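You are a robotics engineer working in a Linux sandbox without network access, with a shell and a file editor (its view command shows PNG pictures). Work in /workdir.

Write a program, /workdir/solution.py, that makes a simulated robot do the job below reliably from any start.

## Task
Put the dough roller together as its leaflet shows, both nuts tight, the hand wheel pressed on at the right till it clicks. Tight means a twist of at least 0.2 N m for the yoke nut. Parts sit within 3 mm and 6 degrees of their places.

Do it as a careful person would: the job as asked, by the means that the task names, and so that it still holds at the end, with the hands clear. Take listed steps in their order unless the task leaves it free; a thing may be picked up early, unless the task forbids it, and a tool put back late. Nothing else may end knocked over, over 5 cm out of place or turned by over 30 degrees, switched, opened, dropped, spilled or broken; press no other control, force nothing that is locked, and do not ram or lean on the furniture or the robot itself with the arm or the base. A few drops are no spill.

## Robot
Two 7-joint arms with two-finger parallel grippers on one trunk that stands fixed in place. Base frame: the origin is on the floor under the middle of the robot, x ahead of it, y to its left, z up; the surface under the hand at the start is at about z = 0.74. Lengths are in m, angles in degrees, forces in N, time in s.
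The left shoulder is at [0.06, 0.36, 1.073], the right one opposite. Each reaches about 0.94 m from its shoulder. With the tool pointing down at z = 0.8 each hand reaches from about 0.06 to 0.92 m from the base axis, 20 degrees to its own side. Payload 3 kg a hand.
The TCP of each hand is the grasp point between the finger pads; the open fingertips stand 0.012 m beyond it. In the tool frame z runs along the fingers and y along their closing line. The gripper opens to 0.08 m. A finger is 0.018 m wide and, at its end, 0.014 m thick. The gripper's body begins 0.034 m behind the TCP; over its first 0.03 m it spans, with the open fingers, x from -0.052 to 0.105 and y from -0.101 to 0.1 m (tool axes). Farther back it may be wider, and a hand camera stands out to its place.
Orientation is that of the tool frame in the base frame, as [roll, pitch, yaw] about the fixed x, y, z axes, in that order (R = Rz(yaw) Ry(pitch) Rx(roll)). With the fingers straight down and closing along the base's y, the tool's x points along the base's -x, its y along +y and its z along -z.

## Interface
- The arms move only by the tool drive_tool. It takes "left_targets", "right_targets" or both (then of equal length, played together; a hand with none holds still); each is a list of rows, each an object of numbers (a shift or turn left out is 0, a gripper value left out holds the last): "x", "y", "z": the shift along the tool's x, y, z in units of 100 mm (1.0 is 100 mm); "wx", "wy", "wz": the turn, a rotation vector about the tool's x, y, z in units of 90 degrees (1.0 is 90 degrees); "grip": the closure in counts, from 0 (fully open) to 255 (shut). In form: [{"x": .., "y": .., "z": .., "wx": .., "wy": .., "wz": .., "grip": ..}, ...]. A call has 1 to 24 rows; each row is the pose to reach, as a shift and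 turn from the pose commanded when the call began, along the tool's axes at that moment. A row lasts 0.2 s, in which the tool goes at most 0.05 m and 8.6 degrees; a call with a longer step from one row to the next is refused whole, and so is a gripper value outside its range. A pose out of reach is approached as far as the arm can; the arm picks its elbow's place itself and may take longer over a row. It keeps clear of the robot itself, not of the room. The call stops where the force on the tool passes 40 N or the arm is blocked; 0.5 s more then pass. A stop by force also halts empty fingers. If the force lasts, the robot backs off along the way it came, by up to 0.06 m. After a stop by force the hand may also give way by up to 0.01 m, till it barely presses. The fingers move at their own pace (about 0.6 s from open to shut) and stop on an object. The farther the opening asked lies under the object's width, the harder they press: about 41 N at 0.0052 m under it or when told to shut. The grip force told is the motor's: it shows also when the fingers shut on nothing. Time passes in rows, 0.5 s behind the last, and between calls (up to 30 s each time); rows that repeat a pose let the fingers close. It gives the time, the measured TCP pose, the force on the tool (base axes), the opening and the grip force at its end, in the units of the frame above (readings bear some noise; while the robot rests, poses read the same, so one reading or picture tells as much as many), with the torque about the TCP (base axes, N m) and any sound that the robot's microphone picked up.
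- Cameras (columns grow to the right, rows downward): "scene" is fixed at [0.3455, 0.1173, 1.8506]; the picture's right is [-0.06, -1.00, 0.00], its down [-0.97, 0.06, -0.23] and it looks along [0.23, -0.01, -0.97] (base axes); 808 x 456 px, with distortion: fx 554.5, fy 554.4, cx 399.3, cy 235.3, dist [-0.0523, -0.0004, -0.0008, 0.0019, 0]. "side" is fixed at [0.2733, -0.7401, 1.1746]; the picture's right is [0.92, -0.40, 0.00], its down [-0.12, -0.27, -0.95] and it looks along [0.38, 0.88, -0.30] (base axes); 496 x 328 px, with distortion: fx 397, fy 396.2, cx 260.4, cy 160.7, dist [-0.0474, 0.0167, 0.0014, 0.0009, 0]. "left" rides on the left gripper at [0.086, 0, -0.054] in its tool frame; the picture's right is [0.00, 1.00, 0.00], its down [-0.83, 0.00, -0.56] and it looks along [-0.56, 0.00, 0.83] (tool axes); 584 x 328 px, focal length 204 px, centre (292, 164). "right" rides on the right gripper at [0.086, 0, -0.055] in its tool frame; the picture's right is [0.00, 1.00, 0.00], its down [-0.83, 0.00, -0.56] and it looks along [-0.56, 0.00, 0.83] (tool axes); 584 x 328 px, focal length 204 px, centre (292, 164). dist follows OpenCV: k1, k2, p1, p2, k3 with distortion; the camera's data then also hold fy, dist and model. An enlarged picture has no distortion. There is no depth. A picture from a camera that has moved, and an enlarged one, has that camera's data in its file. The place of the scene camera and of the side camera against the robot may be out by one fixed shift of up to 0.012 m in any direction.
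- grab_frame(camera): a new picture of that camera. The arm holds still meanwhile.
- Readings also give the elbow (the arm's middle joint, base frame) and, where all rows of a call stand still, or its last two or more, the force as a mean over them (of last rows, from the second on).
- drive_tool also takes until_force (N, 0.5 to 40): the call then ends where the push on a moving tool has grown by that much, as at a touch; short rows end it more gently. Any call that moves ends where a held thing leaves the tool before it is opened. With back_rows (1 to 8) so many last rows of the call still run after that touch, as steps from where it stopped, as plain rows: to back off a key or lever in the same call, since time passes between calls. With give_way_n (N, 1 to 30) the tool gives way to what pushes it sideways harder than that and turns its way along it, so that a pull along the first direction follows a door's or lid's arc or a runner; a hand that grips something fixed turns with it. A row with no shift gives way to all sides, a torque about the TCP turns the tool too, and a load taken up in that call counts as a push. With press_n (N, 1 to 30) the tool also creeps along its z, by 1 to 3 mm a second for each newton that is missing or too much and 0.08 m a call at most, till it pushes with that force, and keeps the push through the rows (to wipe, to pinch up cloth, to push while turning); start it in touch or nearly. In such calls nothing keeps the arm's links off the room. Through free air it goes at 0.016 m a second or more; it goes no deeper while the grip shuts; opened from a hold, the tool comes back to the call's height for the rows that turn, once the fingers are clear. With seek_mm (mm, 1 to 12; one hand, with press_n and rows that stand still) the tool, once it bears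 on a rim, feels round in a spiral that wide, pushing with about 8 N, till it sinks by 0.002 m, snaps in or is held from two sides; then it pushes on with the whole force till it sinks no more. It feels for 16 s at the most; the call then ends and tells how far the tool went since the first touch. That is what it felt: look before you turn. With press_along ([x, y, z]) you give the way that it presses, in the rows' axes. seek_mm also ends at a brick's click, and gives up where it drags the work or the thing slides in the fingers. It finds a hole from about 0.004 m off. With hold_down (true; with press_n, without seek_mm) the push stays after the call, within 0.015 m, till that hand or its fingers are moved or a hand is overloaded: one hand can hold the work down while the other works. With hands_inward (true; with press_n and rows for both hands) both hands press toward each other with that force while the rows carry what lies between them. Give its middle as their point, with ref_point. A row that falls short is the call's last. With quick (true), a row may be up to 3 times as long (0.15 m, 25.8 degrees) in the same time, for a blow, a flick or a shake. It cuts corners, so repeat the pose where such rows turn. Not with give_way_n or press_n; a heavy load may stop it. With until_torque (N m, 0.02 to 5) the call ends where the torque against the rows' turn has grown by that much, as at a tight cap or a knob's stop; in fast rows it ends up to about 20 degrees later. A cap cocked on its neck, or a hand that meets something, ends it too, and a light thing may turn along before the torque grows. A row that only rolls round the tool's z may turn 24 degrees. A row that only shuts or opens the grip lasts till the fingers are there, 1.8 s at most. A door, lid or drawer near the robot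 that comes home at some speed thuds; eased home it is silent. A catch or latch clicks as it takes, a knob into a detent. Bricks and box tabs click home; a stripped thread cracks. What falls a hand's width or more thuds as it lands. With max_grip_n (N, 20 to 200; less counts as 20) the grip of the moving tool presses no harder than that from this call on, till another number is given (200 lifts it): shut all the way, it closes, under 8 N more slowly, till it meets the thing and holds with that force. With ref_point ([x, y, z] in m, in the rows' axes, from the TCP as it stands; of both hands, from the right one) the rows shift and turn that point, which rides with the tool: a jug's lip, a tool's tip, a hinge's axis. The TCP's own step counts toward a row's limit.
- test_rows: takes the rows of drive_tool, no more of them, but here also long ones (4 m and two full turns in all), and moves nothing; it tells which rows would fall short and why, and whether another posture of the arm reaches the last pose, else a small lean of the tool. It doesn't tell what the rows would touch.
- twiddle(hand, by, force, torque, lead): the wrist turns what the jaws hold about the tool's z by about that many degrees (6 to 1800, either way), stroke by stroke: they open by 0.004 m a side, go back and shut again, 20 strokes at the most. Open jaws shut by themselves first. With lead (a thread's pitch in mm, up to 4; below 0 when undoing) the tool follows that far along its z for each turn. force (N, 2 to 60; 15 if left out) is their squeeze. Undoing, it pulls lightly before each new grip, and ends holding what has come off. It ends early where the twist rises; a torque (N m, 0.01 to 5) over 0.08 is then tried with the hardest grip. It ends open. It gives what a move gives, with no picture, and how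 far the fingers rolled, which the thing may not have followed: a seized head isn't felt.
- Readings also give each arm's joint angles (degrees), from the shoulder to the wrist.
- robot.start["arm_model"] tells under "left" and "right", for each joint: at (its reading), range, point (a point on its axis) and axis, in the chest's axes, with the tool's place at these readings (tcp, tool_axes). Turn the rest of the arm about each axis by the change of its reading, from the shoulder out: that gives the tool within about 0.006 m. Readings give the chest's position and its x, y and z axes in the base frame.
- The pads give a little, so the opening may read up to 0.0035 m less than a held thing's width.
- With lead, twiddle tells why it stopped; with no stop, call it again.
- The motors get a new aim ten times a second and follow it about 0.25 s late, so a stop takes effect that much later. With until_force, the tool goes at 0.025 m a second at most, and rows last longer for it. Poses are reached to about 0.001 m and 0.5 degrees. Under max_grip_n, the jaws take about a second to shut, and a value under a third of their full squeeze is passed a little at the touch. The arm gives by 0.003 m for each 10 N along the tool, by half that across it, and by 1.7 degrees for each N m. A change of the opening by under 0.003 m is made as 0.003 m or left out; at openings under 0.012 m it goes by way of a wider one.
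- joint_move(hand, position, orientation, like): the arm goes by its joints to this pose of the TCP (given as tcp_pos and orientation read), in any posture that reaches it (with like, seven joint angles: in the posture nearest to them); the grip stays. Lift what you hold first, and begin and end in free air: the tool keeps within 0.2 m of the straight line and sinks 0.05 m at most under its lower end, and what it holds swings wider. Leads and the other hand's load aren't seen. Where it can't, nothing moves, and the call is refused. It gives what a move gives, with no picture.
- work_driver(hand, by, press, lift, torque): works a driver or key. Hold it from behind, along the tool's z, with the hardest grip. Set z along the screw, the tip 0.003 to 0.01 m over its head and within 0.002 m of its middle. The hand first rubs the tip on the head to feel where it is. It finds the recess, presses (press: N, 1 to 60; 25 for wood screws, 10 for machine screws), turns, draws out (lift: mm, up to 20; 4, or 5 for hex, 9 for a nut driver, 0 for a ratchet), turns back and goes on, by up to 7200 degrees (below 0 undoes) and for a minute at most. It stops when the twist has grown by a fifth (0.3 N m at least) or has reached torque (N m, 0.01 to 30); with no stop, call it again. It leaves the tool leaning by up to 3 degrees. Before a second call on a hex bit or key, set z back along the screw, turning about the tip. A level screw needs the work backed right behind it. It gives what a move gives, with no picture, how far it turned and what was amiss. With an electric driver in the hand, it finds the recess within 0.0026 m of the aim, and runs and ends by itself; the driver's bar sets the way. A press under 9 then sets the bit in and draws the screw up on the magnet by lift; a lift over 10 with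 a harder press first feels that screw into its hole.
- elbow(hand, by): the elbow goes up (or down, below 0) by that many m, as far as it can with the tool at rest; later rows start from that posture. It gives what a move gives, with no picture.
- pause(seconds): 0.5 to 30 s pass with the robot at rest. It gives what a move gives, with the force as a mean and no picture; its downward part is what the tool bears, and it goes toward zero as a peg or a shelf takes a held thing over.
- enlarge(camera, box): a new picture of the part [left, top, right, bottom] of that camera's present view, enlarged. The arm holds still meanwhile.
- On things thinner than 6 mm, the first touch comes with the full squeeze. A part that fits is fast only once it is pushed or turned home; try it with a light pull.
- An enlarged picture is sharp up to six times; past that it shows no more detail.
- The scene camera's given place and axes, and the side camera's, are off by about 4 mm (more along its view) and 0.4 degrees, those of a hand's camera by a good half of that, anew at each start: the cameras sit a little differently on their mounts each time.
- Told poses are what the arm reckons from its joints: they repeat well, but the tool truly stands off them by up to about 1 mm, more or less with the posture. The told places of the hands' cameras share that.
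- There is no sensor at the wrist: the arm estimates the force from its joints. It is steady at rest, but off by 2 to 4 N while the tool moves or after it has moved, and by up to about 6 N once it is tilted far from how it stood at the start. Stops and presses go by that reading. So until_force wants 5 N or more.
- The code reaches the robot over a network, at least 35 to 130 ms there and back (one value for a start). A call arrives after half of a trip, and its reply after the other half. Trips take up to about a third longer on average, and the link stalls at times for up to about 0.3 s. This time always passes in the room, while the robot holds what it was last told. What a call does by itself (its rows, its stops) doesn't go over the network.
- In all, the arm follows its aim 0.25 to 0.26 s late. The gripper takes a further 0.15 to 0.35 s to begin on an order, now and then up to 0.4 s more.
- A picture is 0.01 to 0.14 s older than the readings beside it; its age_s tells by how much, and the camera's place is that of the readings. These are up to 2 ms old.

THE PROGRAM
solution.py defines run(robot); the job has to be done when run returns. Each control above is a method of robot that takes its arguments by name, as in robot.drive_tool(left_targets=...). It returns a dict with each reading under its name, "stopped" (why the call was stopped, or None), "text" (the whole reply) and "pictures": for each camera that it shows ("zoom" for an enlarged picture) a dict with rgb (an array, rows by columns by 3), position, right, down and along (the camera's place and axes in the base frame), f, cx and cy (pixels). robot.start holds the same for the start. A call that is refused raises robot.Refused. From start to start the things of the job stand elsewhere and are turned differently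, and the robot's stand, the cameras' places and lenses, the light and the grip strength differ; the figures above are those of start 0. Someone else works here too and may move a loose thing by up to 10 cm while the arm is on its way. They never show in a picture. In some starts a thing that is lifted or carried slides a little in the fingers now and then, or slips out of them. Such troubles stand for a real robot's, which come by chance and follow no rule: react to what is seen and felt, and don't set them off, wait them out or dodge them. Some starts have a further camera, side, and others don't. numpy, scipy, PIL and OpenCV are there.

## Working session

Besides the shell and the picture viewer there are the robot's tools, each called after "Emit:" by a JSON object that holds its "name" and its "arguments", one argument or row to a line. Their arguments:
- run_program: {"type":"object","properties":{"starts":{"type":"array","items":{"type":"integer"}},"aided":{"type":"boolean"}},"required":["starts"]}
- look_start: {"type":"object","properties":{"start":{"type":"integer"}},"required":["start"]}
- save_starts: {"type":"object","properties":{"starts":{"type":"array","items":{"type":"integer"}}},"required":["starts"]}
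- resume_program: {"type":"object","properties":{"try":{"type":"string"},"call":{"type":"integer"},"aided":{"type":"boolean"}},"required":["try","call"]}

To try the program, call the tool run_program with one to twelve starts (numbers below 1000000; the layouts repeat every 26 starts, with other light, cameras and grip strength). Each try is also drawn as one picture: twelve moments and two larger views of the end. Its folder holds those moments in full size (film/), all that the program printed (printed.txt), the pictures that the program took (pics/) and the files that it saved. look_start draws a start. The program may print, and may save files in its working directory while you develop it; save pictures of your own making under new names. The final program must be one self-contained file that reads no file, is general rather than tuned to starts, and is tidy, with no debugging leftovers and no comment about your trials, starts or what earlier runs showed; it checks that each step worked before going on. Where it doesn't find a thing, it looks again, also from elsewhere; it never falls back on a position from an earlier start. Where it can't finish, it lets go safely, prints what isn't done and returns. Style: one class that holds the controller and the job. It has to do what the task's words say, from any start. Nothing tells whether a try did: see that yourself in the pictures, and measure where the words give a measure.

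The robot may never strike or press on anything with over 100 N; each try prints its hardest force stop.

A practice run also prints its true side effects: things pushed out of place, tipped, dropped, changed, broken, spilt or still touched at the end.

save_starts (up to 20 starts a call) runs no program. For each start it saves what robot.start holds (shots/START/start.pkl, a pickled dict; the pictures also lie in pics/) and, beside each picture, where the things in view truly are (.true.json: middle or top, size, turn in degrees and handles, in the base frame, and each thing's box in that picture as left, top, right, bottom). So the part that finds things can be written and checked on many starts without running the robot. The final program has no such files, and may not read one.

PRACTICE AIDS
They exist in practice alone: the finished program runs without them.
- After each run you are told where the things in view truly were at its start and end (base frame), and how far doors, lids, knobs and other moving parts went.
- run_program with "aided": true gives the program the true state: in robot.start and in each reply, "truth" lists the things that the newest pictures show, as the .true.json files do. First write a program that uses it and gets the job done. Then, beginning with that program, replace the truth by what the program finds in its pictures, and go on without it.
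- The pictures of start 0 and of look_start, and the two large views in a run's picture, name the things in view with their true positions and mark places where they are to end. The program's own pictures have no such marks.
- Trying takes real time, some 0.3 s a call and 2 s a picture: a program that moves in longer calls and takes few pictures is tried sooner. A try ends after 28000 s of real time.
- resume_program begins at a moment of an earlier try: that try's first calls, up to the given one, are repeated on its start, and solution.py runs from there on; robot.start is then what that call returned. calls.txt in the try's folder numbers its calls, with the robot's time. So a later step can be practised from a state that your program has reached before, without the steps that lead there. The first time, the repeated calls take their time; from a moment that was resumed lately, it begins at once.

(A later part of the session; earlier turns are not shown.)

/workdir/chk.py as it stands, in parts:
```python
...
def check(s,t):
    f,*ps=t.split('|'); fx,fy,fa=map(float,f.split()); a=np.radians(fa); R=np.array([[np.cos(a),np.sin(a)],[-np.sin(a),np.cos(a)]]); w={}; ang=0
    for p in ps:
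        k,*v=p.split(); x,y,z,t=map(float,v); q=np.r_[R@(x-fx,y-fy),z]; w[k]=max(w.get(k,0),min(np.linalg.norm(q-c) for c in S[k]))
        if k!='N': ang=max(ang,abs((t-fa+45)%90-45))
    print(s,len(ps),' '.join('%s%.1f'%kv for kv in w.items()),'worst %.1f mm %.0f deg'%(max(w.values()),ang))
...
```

```bash
cd /workdir; cp solution.py tmp/solution_066.py; rm -rf tmp/src_066; cp -r src tmp/src_066; cat > chk66.py <<'E'
from chk import check
D={
108:"688 -15 -60|D 691 -21 819 30|P 688 -14 855 30|B 725 -80 808 120|S 725 -79 837 -60|Y 725 -80 869 -60|C 646 -38 837 120|B 650 51 808 -60|S 650 51 837 120|Y 650 51 869 120|C 729 9 837 -60|N 667 60 882 0|N 742 -70 882 0|W 742 -110 819 30",
109:"474 421 -89|D 474 413 818 1|P 473 421 855 1|B 475 346 808 91|S 473 497 837 -89|Y 475 346 869 -89|C 522 422 837 91|B 472 497 808 -89|S 475 346 837 -89|Y 472 495 869 -89|C 425 420 837 -89|N 494 346 882 0|N 492 496 882 0|W 477 311 818 -179",
111:"614 -99 38|D 619 -94 818 -52|P 612 -99 855 128|B 554 -146 808 38|S 672 -53 837 38|Y 672 -54 869 -142|C 584 -61 837 -142|B 672 -53 808 -142|S 554 -146 837 -142|Y 555 -146 869 -142|C 642 -137 837 -142|N 543 -130 882 0|N 661 -38 882 0|W 699 -31 818 -52",
112:"507 403 -176|D 499 403 818 -86|P 507 403 855 94|B 432 398 808 -176|S 582 408 837 -176|Y 581 408 869 -176|C 504 451 837 -176|B 582 408 808 4|S 432 398 837 4|Y 432 398 869 -176|C 509 355 837 -176|N 433 379 882 0|N 583 388 882 0|W 397 396 818 94",
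113:"666 -3 -136|D 661 -8 818 135|P 666 -2 855 -46|B 612 -55 808 45|S 720 50 837 -136|Y 720 49 869 -136|C 699 -38 837 -136|B 720 50 808 -136|S 612 -55 837 -135|Y 612 -54 869 44|C 633 31 837 -136|N 733 36 882 0|N 625 -69 882 0|W 588 -80 818 135",
114:"671 -4 -138|D 665 -9 818 132|P 670 -5 855 -48|B 615 -54 808 42|S 615 -54 837 -138|Y 615 -54 869 -138|C 640 32 837 -139|B 727 46 808 -138|S 727 46 837 -138|Y 726 45 869 -139|C 703 -40 837 42|N 628 -69 882 0|N 740 31 882 0|W 589 -78 818 132",
115:"675 73 -89|D 675 65 819 1|P 675 73 855 2|B 677 -2 808 92|S 673 148 837 91|Y 673 148 869 -88|C 627 72 837 91|B 673 148 808 -89|S 677 -3 837 -88|Y 676 -3 869 -88|C 723 74 837 -89|N 696 -2 882 0|N 692 148 882 0|W 677 -37 819 -179",
116:"524 420 -90|D 524 413 818 0|P 524 420 855 0|B 524 346 808 90|S 524 496 837 -90|Y 524 495 869 -90|C 572 421 837 -90|B 524 496 808 -90|S 524 345 837 -90|Y 524 346 869 90|C 476 420 837 -90|N 543 495 882 0|N 543 345 882 0|W 525 311 818 0",
117:"464 397 -60|D 467 391 818 30|P 464 397 855 -151|B 426 463 808 120|S 427 463 837 -60|Y 427 462 869 -61|C 422 373 837 119|B 501 332 808 119|S 501 331 837 120|Y 500 332 869 -61|C 506 421 837 -61|N 517 341 882 0|N 443 472 882 0|W 518 302 818 30",
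118:"388 381 154|D 382 385 818 -116|P 389 381 855 -116|B 456 348 808 -26|S 322 414 837 -26|Y 321 414 869 -26|C 367 338 837 154|B 321 414 808 -26|S 456 348 837 154|Y 456 349 869 154|C 410 424 837 154|N 313 397 882 0|N 448 331 882 0|W 290 429 818 -116",
119:"600 -4 -39|D 607 -8 819 52|P 601 -4 855 52|B 541 43 808 141|S 541 43 837 141|Y 659 -51 869 -39|C 570 -41 837 -39|B 659 -51 808 -38|S 659 -51 837 142|Y 542 43 869 -38|C 630 34 837 -38|N 554 58 882 0|N 671 -36 882 0|W 687 -72 819 52"}
for s,t in D.items(): check(s,t)
E
python3 chk66.py; ls runs/066_start110; ls runs/066_start110/pics | tail -5; wc -l runs/066_start110/calls.txt; tail -150 runs/066_start110/calls.txt | cut -c1-170
```

```text
108 13 D2.4 P1.0 B1.2 S1.2 Y1.2 C1.1 N0.6 W2.3 worst 2.4 mm 0 deg
109 13 D1.2 P1.0 B1.3 S1.1 Y1.3 C1.1 N0.7 W1.9 worst 1.9 mm 0 deg
111 13 D2.3 P2.0 B1.3 S1.2 Y1.7 C1.6 N0.6 W2.9 worst 2.9 mm 0 deg
112 13 D1.4 P0.3 B0.4 S0.3 Y0.9 C1.4 N1.2 W1.5 worst 1.5 mm 0 deg
113 13 D2.1 P1.0 B1.0 S0.9 Y1.2 C0.7 N0.9 W2.3 worst 2.3 mm 1 deg
114 13 D1.4 P1.4 B0.4 S0.3 Y1.5 C1.2 N1.1 W1.2 worst 1.5 mm 1 deg
115 13 D1.1 P0.3 B0.8 S1.2 Y1.1 C0.3 N1.0 W1.4 worst 1.4 mm 1 deg
116 13 D2.1 P0.3 B1.0 S1.0 Y1.1 C1.0 N0.4 W2.7 worst 2.7 mm 0 deg
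117 13 D2.4 P0.3 B1.2 S1.2 Y1.6 C0.5 N1.4 W2.4 worst 2.4 mm 1 deg
118 13 D2.2 P1.0 B0.7 S1.4 Y1.1 C1.0 N1.1 W2.4 worst 2.4 mm 0 deg
119 13 D1.7 P1.0 B0.8 S0.7 Y0.8 C0.8 N0.8 W2.2 worst 2.2 mm 1 deg
calls.txt
film
film.png
pics
printed.txt
solution.py
965_zoom.png
966_zoom.json
966_zoom.png
970_zoom.json
970_zoom.png
909 runs/066_start110/calls.txt
760 1182.0 s enlarge
761 1183.0 s enlarge
762 1184.1 s enlarge
763 1185.2 s test_rows
764 1187.5 s drive_tool
765 1189.8 s drive_tool
766 1190.8 s drive_tool
767 1191.0 s enlarge
768 1191.2 s enlarge
769 1192.3 s enlarge
770 1193.4 s enlarge
771 1194.5 s enlarge
772 1195.6 s enlarge
773 1196.6 s enlarge
774 1197.7 s enlarge
775 1198.8 s enlarge
776 1199.9 s enlarge
777 1201.0 s enlarge
778 1202.1 s test_rows
779 1204.4 s drive_tool
780 1205.7 s joint_move
781 1207.9 s drive_tool
782 1209.0 s drive_tool
783 1209.1 s enlarge
784 1209.4 s enlarge
785 1210.3 s enlarge
786 1211.4 s enlarge
787 1212.5 s enlarge
788 1213.5 s enlarge
789 1214.6 s enlarge
790 1215.7 s enlarge
791 1216.7 s enlarge
792 1217.8 s enlarge
793 1218.8 s enlarge
794 1223.8 s drive_tool
795 1225.1 s joint_move
796 1227.4 s drive_tool
797 1228.8 s joint_move
798 1230.3 s drive_tool
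799 1230.5 s enlarge
800 1230.9 s enlarge
801 1231.3 s enlarge
802 1231.6 s enlarge
803 1232.5 s enlarge
804 1232.7 s enlarge
805 1232.9 s enlarge
806 1233.0 s enlarge
807 1233.2 s enlarge
808 1233.4 s enlarge
809 1233.5 s enlarge
810 1233.7 s enlarge
811 1234.0 s test_rows
812 1236.2 s drive_tool
813 1238.5 s drive_tool
814 1240.4 s drive_tool
815 1240.5 s enlarge
816 1243.7 s drive_tool
817 1246.0 s drive_tool
818 1247.6 s drive_tool
819 1247.8 s enlarge
820 1248.2 s enlarge
821 1248.5 s enlarge
822 1248.8 s enlarge
823 1249.0 s enlarge
824 1249.1 s enlarge
825 1249.3 s enlarge
826 1249.5 s enlarge
827 1249.7 s enlarge
828 1249.8 s enlarge
829 1250.0 s enlarge
830 1250.7 s enlarge
831 1251.7 s enlarge
832 1252.8 s enlarge
833 1253.8 s enlarge
834 1254.9 s enlarge
835 1255.4 s enlarge
836 1256.3 s enlarge
837 1257.3 s enlarge
838 1258.3 s enlarge
839 1259.3 s enlarge
840 1260.3 s enlarge
841 1261.3 s enlarge
842 1262.3 s enlarge
843 1263.3 s enlarge
844 1264.3 s enlarge
845 1265.2 s enlarge
846 1266.2 s enlarge
847 1267.2 s enlarge
848 1268.2 s enlarge
849 1269.2 s enlarge
850 1270.2 s enlarge
851 1271.3 s enlarge
852 1272.3 s enlarge
853 1273.2 s enlarge
854 1274.4 s test_rows
855 1276.6 s drive_tool
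856 1279.7 s drive_tool
857 1282.1 s joint_move
858 1284.4 s drive_tool
859 1285.8 s joint_move
860 1288.1 s drive_tool
861 1288.9 s drive_tool
862 1289.1 s enlarge
863 1289.3 s enlarge
864 1290.3 s enlarge
865 1291.3 s enlarge
866 1292.3 s enlarge
867 1293.4 s enlarge
868 1294.4 s enlarge
869 1295.4 s enlarge
870 1296.5 s enlarge
871 1297.5 s enlarge
872 1298.5 s enlarge
873 1299.6 s test_rows
874 1301.9 s drive_tool
875 1302.7 s drive_tool
876 1302.9 s enlarge
877 1303.3 s enlarge
878 1304.3 s enlarge
879 1305.3 s enlarge
880 1306.3 s enlarge
881 1307.3 s enlarge
882 1308.3 s enlarge
883 1309.4 s enlarge
884 1310.3 s enlarge
885 1311.4 s enlarge
886 1312.4 s enlarge
887 1313.5 s test_rows
888 1315.8 s drive_tool
889 1318.1 s drive_tool
890 1319.1 s drive_tool
891 1319.3 s enlarge
892 1319.5 s enlarge
893 1320.5 s enlarge
894 1321.6 s enlarge
895 1322.6 s enlarge
896 1323.6 s enlarge
897 1324.5 s enlarge
898 1325.6 s enlarge
899 1326.6 s enlarge
900 1327.7 s enlarge
901 1328.8 s enlarge
902 1329.9 s test_rows
903 1331.7 s drive_tool
904 1333.2 s joint_move
905 1333.3 s enlarge
906 1336.4 s drive_tool
907 1338.7 s drive_tool
908 1340.2 s joint_move
909 1341.0 s drive_tool
```

View /workdir/runs/066_start110/film.png

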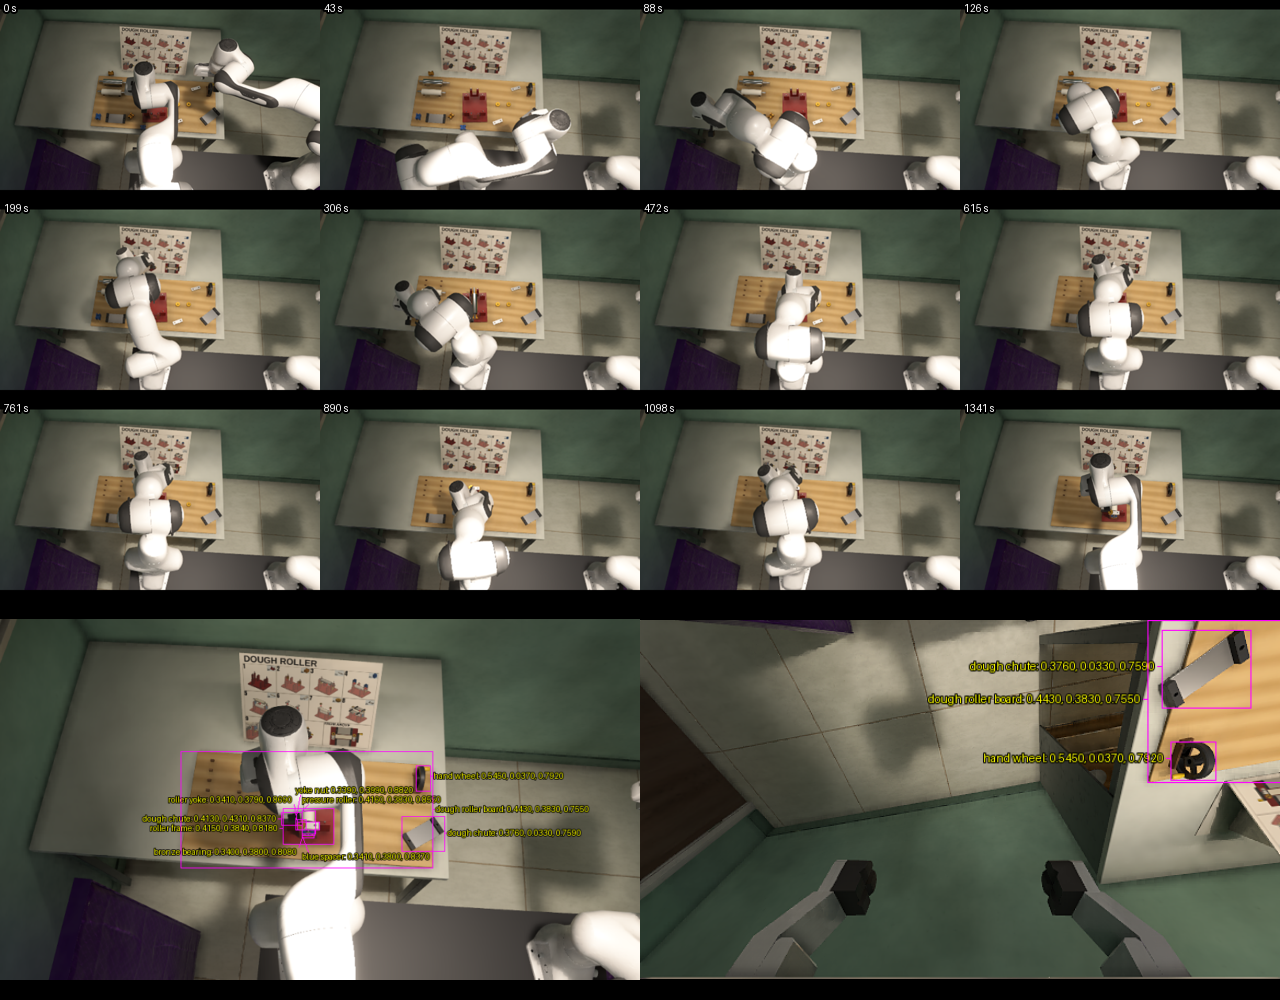

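```bash
cd /workdir; cat src/f4_work.py
```

```text
    # -- handling

    def locate(self, camera, item):
        """Measure a part that is thought to lie in front of a camera; False if it is not there."""
        what, others = item.kind, self.sight_blocks(item)
        picture = self.picture(camera, item.where[:3, 3], what.shape.radius + 25)
        slack = (3, 0.7, 4, 4) if what is WHEEL else FLAT if lies_flat(what, item.where) else LOOSE
        if afar(picture, item.where):
            slack = PLANAR
        turned = [pose(item.where[:3, 3], (turn(Z, angle) @ item.where)[:3, :3]) for angle in (0, -8, 8)]
        matches = scan(picture, what.shape, turned, 12, max(0.9, what.shape.radius / 60))
        seen = refit([picture], what, [item.where, *distinct(matches, 3, 2.5)], slack, others)
        shows = seen.share > 0.2 and seen.evidence > min(30, 0.6 * what.shape.radius)
        unmoved = shows and np.less(gap(seen.where, item.where), (4, 4)).all()
        if unmoved and slack is PLANAR:
            return True
        seen = clearly_better(best_twin([picture], seen, slack, others),
                              recognise(picture, what, item.where, self.level_at, others))
        if not (unmoved or convincing(picture, seen)):
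            return False
        item.where = seen.where
        return True

    def forget(self, item):
        self.parts = [other for other in self.parts if other is not item]

    def review(self):
        """Look at everything again after something did not go as planned."""
        self.find_frame()
        for item in self.loose():
            if not self.locate(self.scene, item):
                self.forget(item)
        self.find_parts()
        self.mirages = []

    def inspect(self, what):
        """Look from close by at the loose parts of a kind for which no move was found."""
        self.setbacks = []
        for item in [item for item in self.loose() if item.kind is what]:
            for arm in islice(self.viewpoints(item.where[:3, 3], 250), 1):
                if not self.locate(arm, item):
                    self.forget(item)

    def grips(self, move):
        """Whether the shut fingers stand as far apart as they should on the part."""
        return max(move.width - move.grasps.play - 3.5, 4) < self.width(move.arm) < move.width + 1.5

    def take(self, move):
        """Grasp a part from above and lift it; False if the fingers did not find it as they should."""
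        arm, item = move.arm, move.item
        tool = item.where @ move.grasp
        self.drive(arm, [backed_off(tool, HOVER - 20)])
        if self.feel(arm, tool, 5) < 3 and not self.flipped(arm):
            self.grip(arm, 0)
            if self.grips(move):
                miss = (inv(tool) @ self.tool(arm))[:3, 3]
                arm.holds, arm.grasp, arm.width = item, move.grasp @ pose(miss * (1, 0, 1)), self.width(arm)
                if not move.grasps.lifts or self.feel(arm, shift(z=30) @ self.tool(arm), 5, 16) < 10:
                    return self.holding(arm)
                self.feel(arm, tool)
                arm.holds = None
            self.grip(arm, move.opening)
        self.drive(arm, [backed_off(self.tool(arm), HOVER)], 20)
        return False

    def holding(self, arm):
        """Whether the part is still between the fingers; one that slipped out is forgotten."""
        if arm.holds and self.width(arm) < 0.4 * arm.width:
            self.forget(arm.holds)
            arm.holds = None
        return bool(arm.holds)

    def let_go(self, arm, opened=False):
        """Open the fingers a little, unless they are open, and raise the hand."""
        if not opened:
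            self.grip(arm, self.width(arm) + RELEASE + 1)
        arm.holds = None
        self.drive(arm, [backed_off(self.tool(arm), HOVER)], 20)

    def set_down(self, move):
        """Lay the held part on the board, or drag it there."""
        arm, item = move.arm, move.item
        if not move.grasps.lifts:
            self.feel(arm, move.goal @ arm.grasp, 4, 20)
        elif not (self.travel(arm, shift(z=45) @ move.goal @ arm.grasp) and self.holding(arm)):
            return False
        else:
            self.sight_held(arm)
            if self.feel(arm, shift(z=-2) @ move.goal @ arm.grasp, 3, 7) > 12:
                return False
        if not self.holding(arm):
            return False
        item.where = settled(item.kind, self.held_pose(arm), self.board[2, 3])
        self.let_go(arm)
        return self.locate(arm, item)

    def sight_held(self, arm):
        """Measure the held part, which may have slid or swivelled between the pads; give the picture if it shows."""
        what, tool, others = arm.holds.kind, self.tool(arm), self.bodies()
        held, axes = self.held_pose(arm), tool[:3, [2, 0, 1]]
        picture = self.picture(arm, held[:3, 3] - Z * 8, what.shape.radius + 18)
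        moved = [tool @ shift(x, 0, z) @ turn(Y, angle) @ inv(arm.grasp)
                 for x, z, angle in product((0, -5, 5), (0, 5, 10, -5), (0, -9, 9))]
        wobble = 2 if what is WHEEL else 0.4
        seen = clearly_better(refit([picture], what, [held], (0.7, 0.5, wobble, 1.5), others, axes=axes),
                              refit([picture], what, moved, (2, 0.5, 2 * wobble, 4), others, axes=axes))
        if seen.share > 0.2:
            arm.grasp = inv(seen.where) @ tool
            return picture
        return None

    def sight(self, move):
        """Measure the held part and the frame together; False if either does not show or the part has slid."""
        arm = move.arm
        close = self.sight_held(arm) if self.holding(arm) else None
        if close is None or slid(move):
            return False
        held = arm.holds.kind.shape, self.held_pose(arm)
        return self.follow_frame([close, self.picture(arm)], [*self.bodies()[1:], held])

    def follow_frame(self, pictures, others):
        """Fit the frame, which may have been nudged, in a hand camera's pictures; False if it is gone."""
        seen = refit(pictures, FRAME, [self.frame], (1.5, 0.7, 0.1, 0.3), others)
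        nudged = refit(pictures, FRAME, [self.frame], (5, 0.7, 0.1, 2.5), others, (10, 5, 3, 1.5, 0.8))
        if nudged.evidence > 50:
            seen = clearly_better(seen, nudged)
        if seen.share > 0.2 and seen.evidence > 10:
            self.frame = seen.where
        return seen.share > 0.2 or seen.evidence > -15

    def on_way(self, move, distance, offset=(0, 0, 0)):
        """The part's pose this far short of its seat."""
        return self.frame @ pose(move.item.kind.way * distance + offset) @ move.seat

    def insert(self, move):
        """Line the held part up with its guides and slide it in as far as it goes lightly."""
        arm, what = move.arm, move.item.kind
        clear = excess(STUD_Z + 8, height_range(what.shape, move.seat)[0])
        above = shift(z=clear) @ self.on_way(move, 28 if what is WHEEL else 0)
        if not (self.travel(arm, above @ arm.grasp) and self.sight(move)):
            return False
        depth, jams = move.lift or -1.0, 0
        for offset in OFFSETS @ (Y, np.cross(what.way, Y)):
            if self.feel(arm, self.on_way(move, what.entry + 6) @ arm.grasp, 5) > 3 or not self.sight(move):
                break
            self.drive(arm, [self.on_way(move, what.entry + 3, offset) @ arm.grasp])
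            left = self.feel(arm, self.on_way(move, max(depth, what.entry - 7), offset) @ arm.grasp, 2)
            if left < 3 and depth < what.entry - 7:
                self.feel(arm, self.on_way(move, depth, offset) @ arm.grasp, 3)
            short = gap(self.frame @ move.seat, self.held_pose(arm))[0]
            entered = short < max(depth + 3, what.stop) and self.holding(arm)
            if entered and (what is not NUT or self.start_thread(move)):
                return True
            self.drive(arm, [pose(self.frame[:3, :3] @ what.way * (what.entry + 6 - short)) @ self.tool(arm)], 10)
            jams += short < what.entry - 14
            if jams > 2 or not self.holding(arm):
                break
        return False

    def centre_nut(self, arm, height):
        """Aim the held nut upright at this height over the spot where the stud has put it."""
        attitude = turn(Z, heading((arm.aim @ inv(arm.grasp))[:2, 0]))
        self.drive(arm, [shift(*self.held_pose(arm)[:2, 3], height) @ attitude @ arm.grasp], settle=False)

    def spin(self, arm, angle, **options):
        """Turn the hand clockwise about the axis of its nut; give the angle that it made."""
        nut = arm.aim @ inv(arm.grasp)
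        self.drive(arm, [nut @ turn(Z, -angle * k / 8) @ arm.grasp for k in range(1, 9)], settle=False, **options)
        return angle / 2 - wrap(heading((inv(nut) @ arm.aim @ inv(arm.grasp))[:2, 0]) + angle / 2)

    def stroke_for(self, move):
        """The angle at which the longest free stroke round a nut begins, and its length."""
        arm, ground, angles = move.arm, self.ground(move.item), np.arange(-330, 331, 6)
        nut = pose(self.on_way(move, 0)[:3, 3], self.held_pose(arm)[:3, :3])
        tools = np.array([nut @ turn(Z, -angle) @ arm.grasp for angle in angles])
        rubs = [headroom(ground, apply(tool, PALM_SKIN))[1] < 1 for tool in tools]
        blocked = angles[np.isinf(strain(arm, tools, ground)) | rubs]
        first, last = blocked[blocked < 0].max(initial=-330), blocked[blocked > 0].min(initial=330)
        length = np.clip(last - first - 18, 40, STROKE)
        return (first + last - length) / 2, length

    def start_thread(self, move):
        """Turn a nut forward on its stud, and try with a light pull whether the thread took."""
        arm = move.arm
        self.centre_nut(arm, min(self.held_pose(arm)[2, 3], self.on_way(move, THREAD_START)[2, 3]) - 1.5)
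        self.spin(arm, FIRST_TURN, until_torque=0.4)
        height = self.held_pose(arm)[2, 3]
        self.centre_nut(arm, height + 4)
        return self.holding(arm) and self.held_pose(arm)[2, 3] < height + 1.2

    def screw(self, move):
        """Spin a nut down stroke by stroke till the twist holds up; the fingers end open.

        Friction in the wrist can end a stroke too, so an early stop has to come again and again.
        """
        arm, (back, stroke) = move.arm, self.stroke_for(move)
        top, bottom, lead, stops = self.held_pose(arm)[2, 3], self.on_way(move, 0)[2, 3], 0, 0
        for _ in range(int(360 * (THREAD_START / PITCH + 2) / stroke) + 6):
            self.centre_nut(arm, max(top - lead, bottom))
            self.grip(arm, 40)
            overdue = lead > THREAD_START + 0.3
            if stops >= (2 if overdue else 5):
                return True
            self.spin(arm, back)
            self.grip(arm, 0)
            if self.grips(move):
                back = -self.spin(arm, stroke, until_torque=SNUG if overdue else TIGHT)
            if not self.grips(move):
                break
            lead -= back * PITCH / 360
            stops = stops + 1 if "torque" in (self.reading["stopped"] or "") else 0
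        self.grip(arm, 40)
        return False

    def press(self, arm, most):
        """Push along the stub, a little harder each time, till the wheel clicks or so many N are reached."""
        way, rest = -self.frame[:3, 0], self.force(arm)
        for _ in range(24):
            if "snap" in self.sounds or (rest - self.force(arm)) @ way > most:
                break
            self.drive(arm, [pose(way * 1.3) @ arm.aim], settle=False)
        return "snap" in self.sounds

    def push_hub(self, item):
        """Press a wheel that hangs on the stub straight home with the shut fingertips."""
        ground, points = self.ground(), hand_points(0)
        out = excess(apply(inv(self.frame @ WHEEL.seats[0]), item.where[:3, 3])[0], 0)
        tools = self.frame @ WHEEL.seats[0] @ shift(out + RIM_X) @ hub_pushes()
        costs = [crowding(ground, apply(tool, points[points[:, 2] < -8]))[0] for tool in tools]
        costs = np.array([strain(arm, tools, ground) + costs for arm in self.arms])
        for side, index in np.transpose(np.unravel_index(costs.argsort(None)[:6], costs.shape)):
            arm, start = self.arms[side], pose(self.frame[:3, 0] * 7) @ tools[index]
            if np.isfinite(costs[side, index]) and self.travel(arm, backed_off(start, HOVER), 0):
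                if self.feel(arm, start, 5) < 3:
                    self.drive(arm, [pose(self.frame[:3, 0]) @ tools[index]], 3)
                    self.press(arm, 34)
                self.drive(arm, [start, backed_off(start, HOVER)], 15)
                break
        return "snap" in self.sounds

    def screw_again(self, move):
        """Take hold of a nut that is on its stud but not yet tight, and go on with it."""
        arm, tool = move.arm, move.item.where @ move.grasp
        there = self.travel(arm, backed_off(tool, HOVER), move.opening) and self.feel(arm, tool, 5) < 3
        tight = there and self.screw(move)
        self.drive(arm, [backed_off(self.tool(arm), HOVER)], 20)
        return tight

    def seat_views(self, move):
        """Cameras that see a seat: first the hand that is there, then, with the frame found anew, others."""
        yield move.arm
        self.find_frame()
        yield from islice(self.viewpoints(self.on_way(move, 0)[:3, 3], 220), 3)

    def check_seat(self, move, share):
        """How far from its seat a part is, in the frame's axes; None if less than this share of it shows."""
        item, what = move.item, move.item.kind
        for arm in self.seat_views(move):
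            picture = self.picture(arm, self.on_way(move, what.entry / 3)[:3, 3], what.shape.radius + 40)
            self.follow_frame([picture], [*self.bodies(item)[1:], (what.shape, self.on_way(move, 0))])
            guesses = [self.on_way(move, distance) for distance in np.arange(0, what.entry + 8, 3)]
            seen = refit([picture], what, guesses, (1, 1, 1.5, 1.5), self.bodies(item))
            if what is WHEEL:
                seen = best_twin([picture], seen, (1, 1, 1.5, 1.5), self.bodies(item))
            item.where = seen.where
            miss = apply(inv(self.frame), seen.where[:3, 3]) - move.seat[:3, 3]
            if seen.share > share and norm(miss) < SEATED or seen.share > 0.3 and what.stop:
                return miss
        return miss if seen.share > max(share, 0.3) else None

    def confirm(self, move, fast, share=0.2):
        """Check that a part sits; a nut or the wheel that is not yet fast is worked on again."""
        item, what = move.item, move.item.kind
        for _ in range(4):
            miss = self.check_seat(move, share)
            if miss is None:
                self.forget(item)
            elif fast and norm(miss) < SEATED + (what is WHEEL):
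                item.seat = move.seat
            elif what.stop and norm(np.cross(miss, what.way)) < 3.5:
                fast = self.push_hub(item) if what is WHEEL else self.screw_again(move)
                continue
            return item.seat is not None
        raise RuntimeError(f"the {what.name} does not go fast")

    def fasten(self, move):
        """Finish with a part that is in its guides, let go of it, and check that it sits."""
        what = move.item.kind
        fast = self.screw(move) if what is NUT else what is not WHEEL or self.press(move.arm, 20)
        self.let_go(move.arm, opened=what is NUT)
        return self.confirm(move, fast)

    def fell_in(self, move):
        """Whether a part that left the fingers too soon has come into its guides all the same."""
        if move.seat is None or gap(self.held_pose(move.arm), self.on_way(move, 0))[0] > 120:
            return False
        self.let_go(move.arm, opened=True)
        self.parts.append(move.item)
        return self.confirm(move, fast=not move.item.kind.stop, share=0.37)

    def deliver(self, move):
        """Bring the held part to its goal; where that fails, look round and try another."""
        arm = move.arm
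        for attempt in range(5):
            if move.seat is None and self.set_down(move):
                return True
            if move.seat is not None and self.insert(move):
                return self.fasten(move)
            if not self.holding(arm):
                return self.fell_in(move)
            self.review()
            move = self.plan_held(move, attempt)
        raise RuntimeError(f"the {arm.holds.kind.name} could not be put anywhere")

    def carry_out(self, move):
        """Look at a part from close by and make the move, unless it needs planning anew."""
        arm, item = move.arm, move.item
        planned = item.where @ move.grasp
        if not self.travel(arm, backed_off(planned, HOVER), move.opening):
            self.setbacks.append((arm, planned))
            return False
        if not self.locate(arm, item):
            self.forget(item)
            self.mirages.append((item.kind, item.where[:3, 3]))
            self.setbacks.append((arm, planned))
            return False
        tool = item.where @ move.grasp
        way = hand_way(tool, move.width, move.opening - move.width)
        if np.greater(gap(planned, tool), (10, 12)).any() or headroom(self.ground(item), way)[0] < 0:
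            return True
        if not self.take(move):
            self.setbacks.append((arm, tool))
            return False
        return self.deliver(move)

    # -- the leaflet's steps

    def to_do(self, what):
        """How many parts of a kind have still to be fitted."""
        return len(what.seats) - sum(item.kind is what and item.seat is not None for item in self.parts)

    def mount(self, what):
        """Put all parts of one kind on the frame."""
        dead_ends, self.sounds = 0, ""
        for _ in range(12 * len(what.seats)):
            move = self.plan([item for item in self.loose() if item.kind is what])
            dead_ends = 0 if move else dead_ends + 1
            if dead_ends > 3:
                break
            if not (move and self.carry_out(move)):
                self.review()
            if dead_ends > 1:
                self.inspect(what)
            if not self.to_do(what):
                return
        raise RuntimeError(f"a {what.name} could not be fitted")

    def withdraw(self):
        """Lay what is still held back where it came from, and take the hands away."""
        for arm in self.arms:
            if self.holding(arm):
                self.go(arm, shift(z=45) @ arm.holds.where @ arm.grasp)
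                self.feel(arm, shift(z=-2) @ arm.holds.where @ arm.grasp)
                self.let_go(arm)
        for arm in sorted(self.arms, key=lambda arm: -gap(self.tool(arm), arm.home)[0]):
            self.go(arm, arm.home)

    def run(self):
        """Find everything, fit the parts in the leaflet's order, and end with the hands clear."""
        try:
            for arm in self.arms:
                self.calibrate(arm)
            self.find_board()
            self.find_frame()
            self.align_scene()
            self.find_leaflet()
            self.find_parts()
            for what in STEPS:
                self.mount(what)
        except (RuntimeError, self.robot.Refused) as trouble:
            undone = ", ".join(f"{self.to_do(what)} x {what.name}" for what in filter(self.to_do, STEPS))
            print(f"Stopped: {trouble}. Not fitted: {undone}.")
        else:
            print("The dough roller is put together.")
        self.withdraw()


def run(robot):
    DoughRollerJob(robot).run()
```

```bash
cd /workdir; awk '{print $1,$2,$4}' runs/066_start110/calls.txt | sed -n '600,770p' | awk '{ if ($3==p) {c++} else { if (p!="") printf "%s(%ss):%s x%d | ", s,t,p,c; p=$3; s=$1; t=$2; c=1 } } END {print s,p,c}'; echo; ls runs/066_start110/pics | grep png | tail -130 | tr '\n' ' '; cat src/f3_plan.py
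```

```text
600(950.0s):drive_tool x63 | 663(1073.6s):enlarge x1 | 664(1074.5s):test_rows x2 | 666(1075.6s):drive_tool x3 | 669(1080.2s):joint_move x1 | 670(1081.4s):drive_tool x1 | 671(1081.6s):enlarge x1 | 672(1083.0s):drive_tool x4 | 676(1089.2s):test_rows x1 | 677(1091.5s):drive_tool x2 | 679(1093.7s):enlarge x2 | 681(1097.7s):drive_tool x1 | 682(1097.8s):enlarge x2 | 684(1100.0s):drive_tool x5 | 689(1105.4s):enlarge x1 | 690(1108.9s):drive_tool x2 | 692(1112.7s):joint_move x1 | 693(1114.9s):drive_tool x1 | 694(1115.0s):enlarge x36 | 730(1144.8s):test_rows x1 | 731(1147.0s):drive_tool x2 | 733(1151.8s):joint_move x1 | 734(1154.2s):drive_tool x1 | 735(1156.3s):joint_move x1 | 736(1158.7s):drive_tool x2 | 738(1159.7s):enlarge x11 | 749(1170.9s):test_rows x1 | 750(1173.2s):drive_tool x2 | 752(1174.2s):enlarge x11 | 763(1185.2s):test_rows x1 | 764(1187.5s):drive_tool x3 | 767 enlarge 4

788_zoom.png 789_zoom.png 790_zoom.png 791_zoom.png 801_zoom.png 802_zoom.png 803_zoom.png 804_zoom.png 805_zoom.png 806_zoom.png 807_zoom.png 808_zoom.png 809_zoom.png 810_zoom.png 811_zoom.png 815_zoom.png 816_zoom.png 817_zoom.png 818_zoom.png 819_zoom.png 820_zoom.png 821_zoom.png 822_zoom.png 823_zoom.png 824_zoom.png 825_zoom.png 830_zoom.png 831_zoom.png 832_zoom.png 833_zoom.png 834_zoom.png 835_zoom.png 836_zoom.png 837_zoom.png 838_zoom.png 839_zoom.png 840_zoom.png 846_zoom.png 847_zoom.png 848_zoom.png 849_zoom.png 850_zoom.png 851_zoom.png 852_zoom.png 853_zoom.png 854_zoom.png 855_zoom.png 857_zoom.png 863_zoom.png 864_zoom.png 865_zoom.png 866_zoom.png 867_zoom.png 868_zoom.png 869_zoom.png 870_zoom.png 871_zoom.png 872_zoom.png 873_zoom.png 874_zoom.png 879_zoom.png 883_zoom.png 884_zoom.png 885_zoom.png 886_zoom.png 887_zoom.png 888_zoom.png 889_zoom.png 890_zoom.png 891_zoom.png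 892_zoom.png 893_zoom.png 894_zoom.png 895_zoom.png 896_zoom.png 897_zoom.png 898_zoom.png 899_zoom.png 900_zoom.png 901_zoom.png 902_zoom.png 903_zoom.png 904_zoom.png 905_zoom.png 906_zoom.png 907_zoom.png 908_zoom.png 909_zoom.png 910_zoom.png 911_zoom.png 912_zoom.png 913_zoom.png 914_zoom.png 915_zoom.png 916_zoom.png 917_zoom.png 927_zoom.png 928_zoom.png 929_zoom.png 930_zoom.png 931_zoom.png 932_zoom.png 933_zoom.png 934_zoom.png 935_zoom.png 936_zoom.png 937_zoom.png 941_zoom.png 942_zoom.png 943_zoom.png 944_zoom.png 945_zoom.png 946_zoom.png 947_zoom.png 948_zoom.png 949_zoom.png 950_zoom.png 951_zoom.png 956_zoom.png 957_zoom.png 958_zoom.png 959_zoom.png 960_zoom.png 961_zoom.png 962_zoom.png 963_zoom.png 964_zoom.png 965_zoom.png 966_zoom.png 970_zoom.png     # -- planning
    # A move is an arm, a part, a grasp with its opening, and the part's goal: a seat, or else a spot on the board.

    def pick_costs(self, grasps, where, ground):
        """For each arm the cost of each grasp on a part lying so, and the openings to come with."""
        tools = where @ grasps.tools
        strains = np.array([strain(arm, tools, ground) for arm in self.arms])
        costs, openings = np.full(len(tools), np.inf), np.zeros(len(tools))
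        for index in np.flatnonzero(np.isfinite(strains).any(0)):
            width = grasps.widths[index]
            for room, penalty in ((16, 0), (10, 0.5), (6, 1.5)):
                if costs[index] > penalty:
                    cost = penalty + crowding(ground, hand_way(tools[index], width, room))[0]
                    costs[index], openings[index] = min((costs[index], openings[index]), (cost, width + room))
        return strains + costs + grasps.costs, openings

    def placings(self, what, grasps, targets, costs, ground):
        """The ways to bring a part to a target, the easiest first; `costs` are by arm and grasp.

        A target holds poses of the part that differ only in place and heading, with their costs.
        """
        table = [np.empty((0, 5))]
        for number, target in enumerate(targets):
            above_board = lowest(target.poses[0] @ grasps.tools) > self.board[2, 3] + 1
            suited = above_board & (grasps.fits | (target.seat is None))
            for side, arm in enumerate(self.arms):
                usable = np.flatnonzero(np.isfinite(costs[side]) & suited)
                usable = usable[np.argsort(costs[side, usable])[:max(40, 60000 // len(target.poses))]]
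                total = (target.costs[:, None] + costs[side, usable]
                         + strain(arm, target.poses[:, None] @ grasps.tools[usable], ground))
                spots, columns = np.nonzero(np.isfinite(total))
                labels = np.tile((number, side), (len(spots), 1))
                table.append(np.c_[total[spots, columns], labels, spots, usable[columns]])
        table = np.vstack(table)

        def surcharge(row):
            """The cost of a tight fit for the hand, of its moves at the seat, and of a glancing view of that."""
            number, side, spot, index = table[row, 1:].astype(int)
            target, grasp, width = targets[number], grasps.tools[index], grasps.widths[index]
            arm, goal, seating = self.arms[side], target.poses[spot], target.seat is not None
            tools = goal @ np.array(what.swing if seating else [SAME]) @ grasp
            points = np.vstack([hand_way(tool, width, RELEASE) for tool in tools])
            cost, lift = crowding(ground, points, what.fall * seating)
            if np.isfinite(cost) and len(tools) > 1:
                strains = strain(arm, tools, ground)
                cost += strains.max() - strains[0]
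            if np.isfinite(cost) and not arm.holds and touches(what.shape, apply(grasp, hand_points(width + 4)), 1.0):
                cost = np.inf
            glancing = excess((goal @ grasp @ arm.mount)[2, 2], -0.7) * 12 * seating
            return cost + glancing, Record(arm=arm, grasps=grasps, index=index, grasp=grasp, width=width,
                                           lift=lift, goal=goal, seat=target.seat)

        for cost, _, move in ranked(table[:, 0], surcharge):
            move.cost = cost
            yield move

    def moves(self, item, grasps, targets, ground, count):
        """Some different ways to take a part from where it lies to a target, the easiest first."""
        costs, openings = self.pick_costs(grasps, item.where, ground)
        moves = list(islice(varied(self.placings(item.kind, grasps, targets, costs, ground)), count))
        for move in moves:
            move.item, move.opening = item, openings[move.index]
        return moves

    def seat_targets(self, what):
        """The free seats for a kind of part, with every turn in which it fits there."""
        taken = [item.seat[:3, 3] for item in self.parts if item.kind is what and item.seat is not None]
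        return [Record(poses=np.array([self.frame @ seat @ alike]), costs=np.zeros(1), seat=seat @ alike)
                for seat in what.seats if all(norm(seat[:3, 3] - place) > 10 for place in taken)
                for alike in what.alike]

    def board_targets(self, what, rest, ground, avoid=0, berth=0):
        """Free spots on the board, `berth` away from `avoid`, at a cost for how the part goes on from there."""
        spots = apply(self.board, [(x, y, 0) for x in range(-340, 341, 40) for y in range(-135, 136, 30)])
        spots, yaws = [spot for spot in spots if norm(spot - avoid) > berth], range(0, 360, 30)
        disc = np.vstack([arc((0, 0, 0), 2, share, spacing=0.1)[:, :3] for share in np.linspace(0.1, 1, 10)])
        clutter = [excess(-30, clearances(ground, spot + disc * 110)[-1]).mean() / 10 for spot in spots]
        places = np.array([pose(spot) @ turn(Z, yaw) for spot, yaw in product(spots, yaws)])
        flat = resting(what.shape, rest, (0, 0), 0)
        footprint = apply(flat, skin([what.shape.bounds + [[-8], [8]]], 9)) * (1, 1, 0)
        free = np.array([abs(clearances(ground, apply(place, footprint))).max() < 2 for place in places])
        if not free.any():
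            return []
        lying = places[free] @ flat
        seatings = self.placings(what, what.grasps, self.seat_targets(what), np.tile(what.grasps.costs, (2, 1)), ground)
        easiest = {(move.arm.name, move.index): move for move in reversed(list(islice(seatings, 150)))}
        detour = 15 + misturn(what, rest) / 6 + norm(lying[:, :3, 3] - self.frame[:3, 3], axis=1) / 200
        onward = [move.cost + strain(move.arm, lying @ move.grasp, ground)
                  for move in easiest.values() if lowest(flat @ move.grasp) > 1]
        for grasp in onward_grasps(what, rest):
            cost = detour + obstructed(ground, lying, apply(grasp, PALM_OUTLINE))
            onward += [cost + strain(arm, lying @ grasp, ground) for arm in self.arms]
        costs = np.min(onward, axis=0) + np.repeat(clutter, len(yaws))[free]
        return [Record(poses=places[free] @ resting(what.shape, tilt @ rest, (0, 0), 0), costs=costs + cost, seat=None)
                for tilt, cost in what.tilts]

    def parking_targets(self, ground):
        """Where the wheel stands still: in its cradle, or with the handle's weight against the frame's base."""
        places = [self.board @ pose(RACKS[WHEEL.name]) @ half for half in ANY_HALF_TURN]
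        for yaw, flip in product(range(0, 360, 90), (SAME, turn(Y, 180))):
            length, depth = BASE_CORNER[1::-1] if yaw % 180 else BASE_CORNER[:2]
            places.append(self.frame @ turn(Z, yaw) @ shift(0, -depth - 31.5, 40) @ flip @ shift(length - 15))
        places = [place for place in places if abs(apply(inv(self.board), place[:3, 3])[1]) < 140]
        return [Record(poses=np.array([place @ turn(X, angle)]), costs=np.array([move.cost]), seat=None)
                for place in places
                for move in self.moves(part(WHEEL, place), WHEEL.grasps, self.seat_targets(WHEEL), ground, 1)
                for angle in (0, -15, 15)]

    def drag_targets(self, item, without):
        """Places along a roller's axis to which the way is free."""
        ground = height_map(self.board[:3, 3], self.board[2, 3], self.bodies(item, *without))
        points = np.vstack([arc((x, 0, 0), 0, 19 if abs(x) < 66 else 7, spacing=4)[:, :3] for x in range(-92, 113, 4)])
        points = points[points[:, 2] > -14]
        poses = [item.where @ shift(x) for way in (-1, 1) for x in takewhile(
            lambda x: headroom(ground, apply(item.where @ shift(x), points))[1] > 0, way * np.arange(15, 76, 15))]
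        return [Record(poses=np.array([where]), costs=np.zeros(1), seat=None) for where in poses]

    def relay_targets(self, what, rests, ground):
        """Where a part can be laid down in between; worked out once for each height map."""
        targets = []
        for rest in [SAME] if what is WHEEL else rests:
            key = what.name, rest.tobytes()
            if key not in ground.targets:
                ground.targets[key] = (self.parking_targets(ground) if what is WHEEL
                                       else self.board_targets(what, rest, ground))
            targets += ground.targets[key]
        return targets

    def effort(self, item, ground):
        """How hard it is to get a part to its seat in one move or in two, else how far off it lies."""
        what = item.kind
        for move in self.moves(item, what.grasps, self.seat_targets(what), ground, 1):
            return move.cost
        targets = self.relay_targets(what, better_rests(what, item.where) or what.rests[:1], ground)
        for move in self.moves(item, what.grasps, targets, ground, 1):
            return 25 + move.cost
        return 25 + min(norm(item.where[:3, 3] - arm.shoulder) for arm in self.arms) / 3

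    def shifts(self, item, without, ground):
        """Yield lists of moves: turning a part up, laying it elsewhere, and at last dragging or taking it anyhow."""
        what, same = item.kind, [rest_of(item.kind, item.where)]
        for rests in filter(None, (better_rests(what, item.where), same)):
            yield self.moves(item, what.grasps, self.relay_targets(what, rests, ground), ground, 6)
        if what.spin is X:
            grasps = drag_grasps(what)
            yield [move for target in self.drag_targets(item, without)
                   for move in self.moves(item, grasps, [target], ground, 2)]
        else:
            yield self.moves(item, rough_grasps(what, item.where), self.relay_targets(what, same, ground), ground, 6)

    def relay_moves(self, item, without=()):
        """Yield moves that leave a part better placed, the surer kinds of move first."""
        what, ground = item.kind, self.ground(item, *without)
        effort = self.effort(item, ground)
        for moves in self.shifts(item, without, ground):
            for move in moves:
                move.onward = self.effort(part(what, settled(what, move.goal, self.board[2, 3])), ground)
            moves = [move for move in moves if move.onward < effort - 3]
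            yield from sorted(moves, key=lambda move: move.cost + move.onward / 2)

    def seat_moves(self, item, without=()):
        return self.moves(item, item.kind.grasps, self.seat_targets(item.kind), self.ground(item, *without), 8)

    def clearing_moves(self, item):
        """Yield moves that take a loose neighbour away where that frees a part."""
        place = item.where[:3, 3]
        others = [other for other in self.loose() if other is not item and other.kind is not WHEEL]
        others = sorted(others, key=lambda other: norm(other.where[:3, 3] - place) - other.kind.shape.radius)[:4]
        for group in chain(combinations(others, 1), combinations(others[:3], 2)):
            if any(map(self.workable, chain(self.seat_moves(item, group), self.relay_moves(item, group)))):
                other, ground = group[0], self.ground(group[0])
                berth = max(170, norm(other.where[:3, 3] - place) + 50)
                targets = self.board_targets(other.kind, rest_of(other.kind, other.where), ground, place, berth)
                for grasps in (other.kind.grasps, rough_grasps(other.kind, other.where)):
                    yield from self.moves(other, grasps, targets, ground, 3)

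    def shunned(self, arm, tool):
        """Whether the arm has already failed at much the same pose."""
        return any(other is arm and np.less(gap(tool, failed), (6, 12)).all() for other, failed in self.setbacks)

    def workable(self, move):
        """Ask the robot whether the arm really gets to the part and on to its goal."""
        arm = move.arm
        pick, place = move.item.where @ move.grasp, shift(z=move.lift) @ move.goal @ move.grasp
        if self.shunned(arm, pick) or self.shunned(arm, place):
            return False
        self.make_way(arm)
        ground, points = self.ground(), hand_points(move.opening)
        there = route(arm, arm.aim, backed_off(pick, HOVER), ground, points)
        onward = route(arm, pick, shift(z=50) @ place, ground, points) if move.grasps.lifts else [pick]
        return self.in_reach(arm, [*thinned(there, 10), pick, *thinned(onward, 12), place])

    def plan(self, items):
        """The next move for one of the parts: to its seat if that is easy, else by way of the board."""
        direct = sorted(chain(*map(self.seat_moves, items)), key=lambda move: move.cost)
        easy = [move for move in direct if move.cost < 12 or move.item.kind is WHEEL]
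        moves = chain(easy, *map(self.relay_moves, items), direct[len(easy):], *map(self.clearing_moves, items))
        return next(filter(self.workable, moves), None)

    def plan_held(self, move, attempt):
        """A new goal for a part in the hand: a seat once more, then the board, or else where it came from."""
        arm, item, what, ground = move.arm, move.item, move.item.kind, self.ground()
        if attempt or move.seat is None:
            self.setbacks.append((arm, shift(z=move.lift) @ move.goal @ move.grasp))
        grasps = grasp_set([(arm.grasp, arm.width + 0.7, 0, True)])
        costs = np.array([[0 if other is arm else np.inf] for other in self.arms])
        again = move.seat is not None and attempt < (3 if what is WHEEL else 1) and not slid(move)
        seats, spots = self.seat_targets(what) if again else [], self.relay_targets(what, what.rests, ground)
        for spot in spots:
            spot.poses = shift(z=2) @ spot.poses
        moves = chain(*(islice(self.placings(what, grasps, targets, costs, ground), 300) for targets in (seats, spots)))
        changes = next((new for new in moves if not self.shunned(arm, shift(z=new.lift) @ new.goal @ new.grasp)),
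                       Record(goal=item.where, seat=None))
        return Record(**{**vars(move), **vars(changes)})
```

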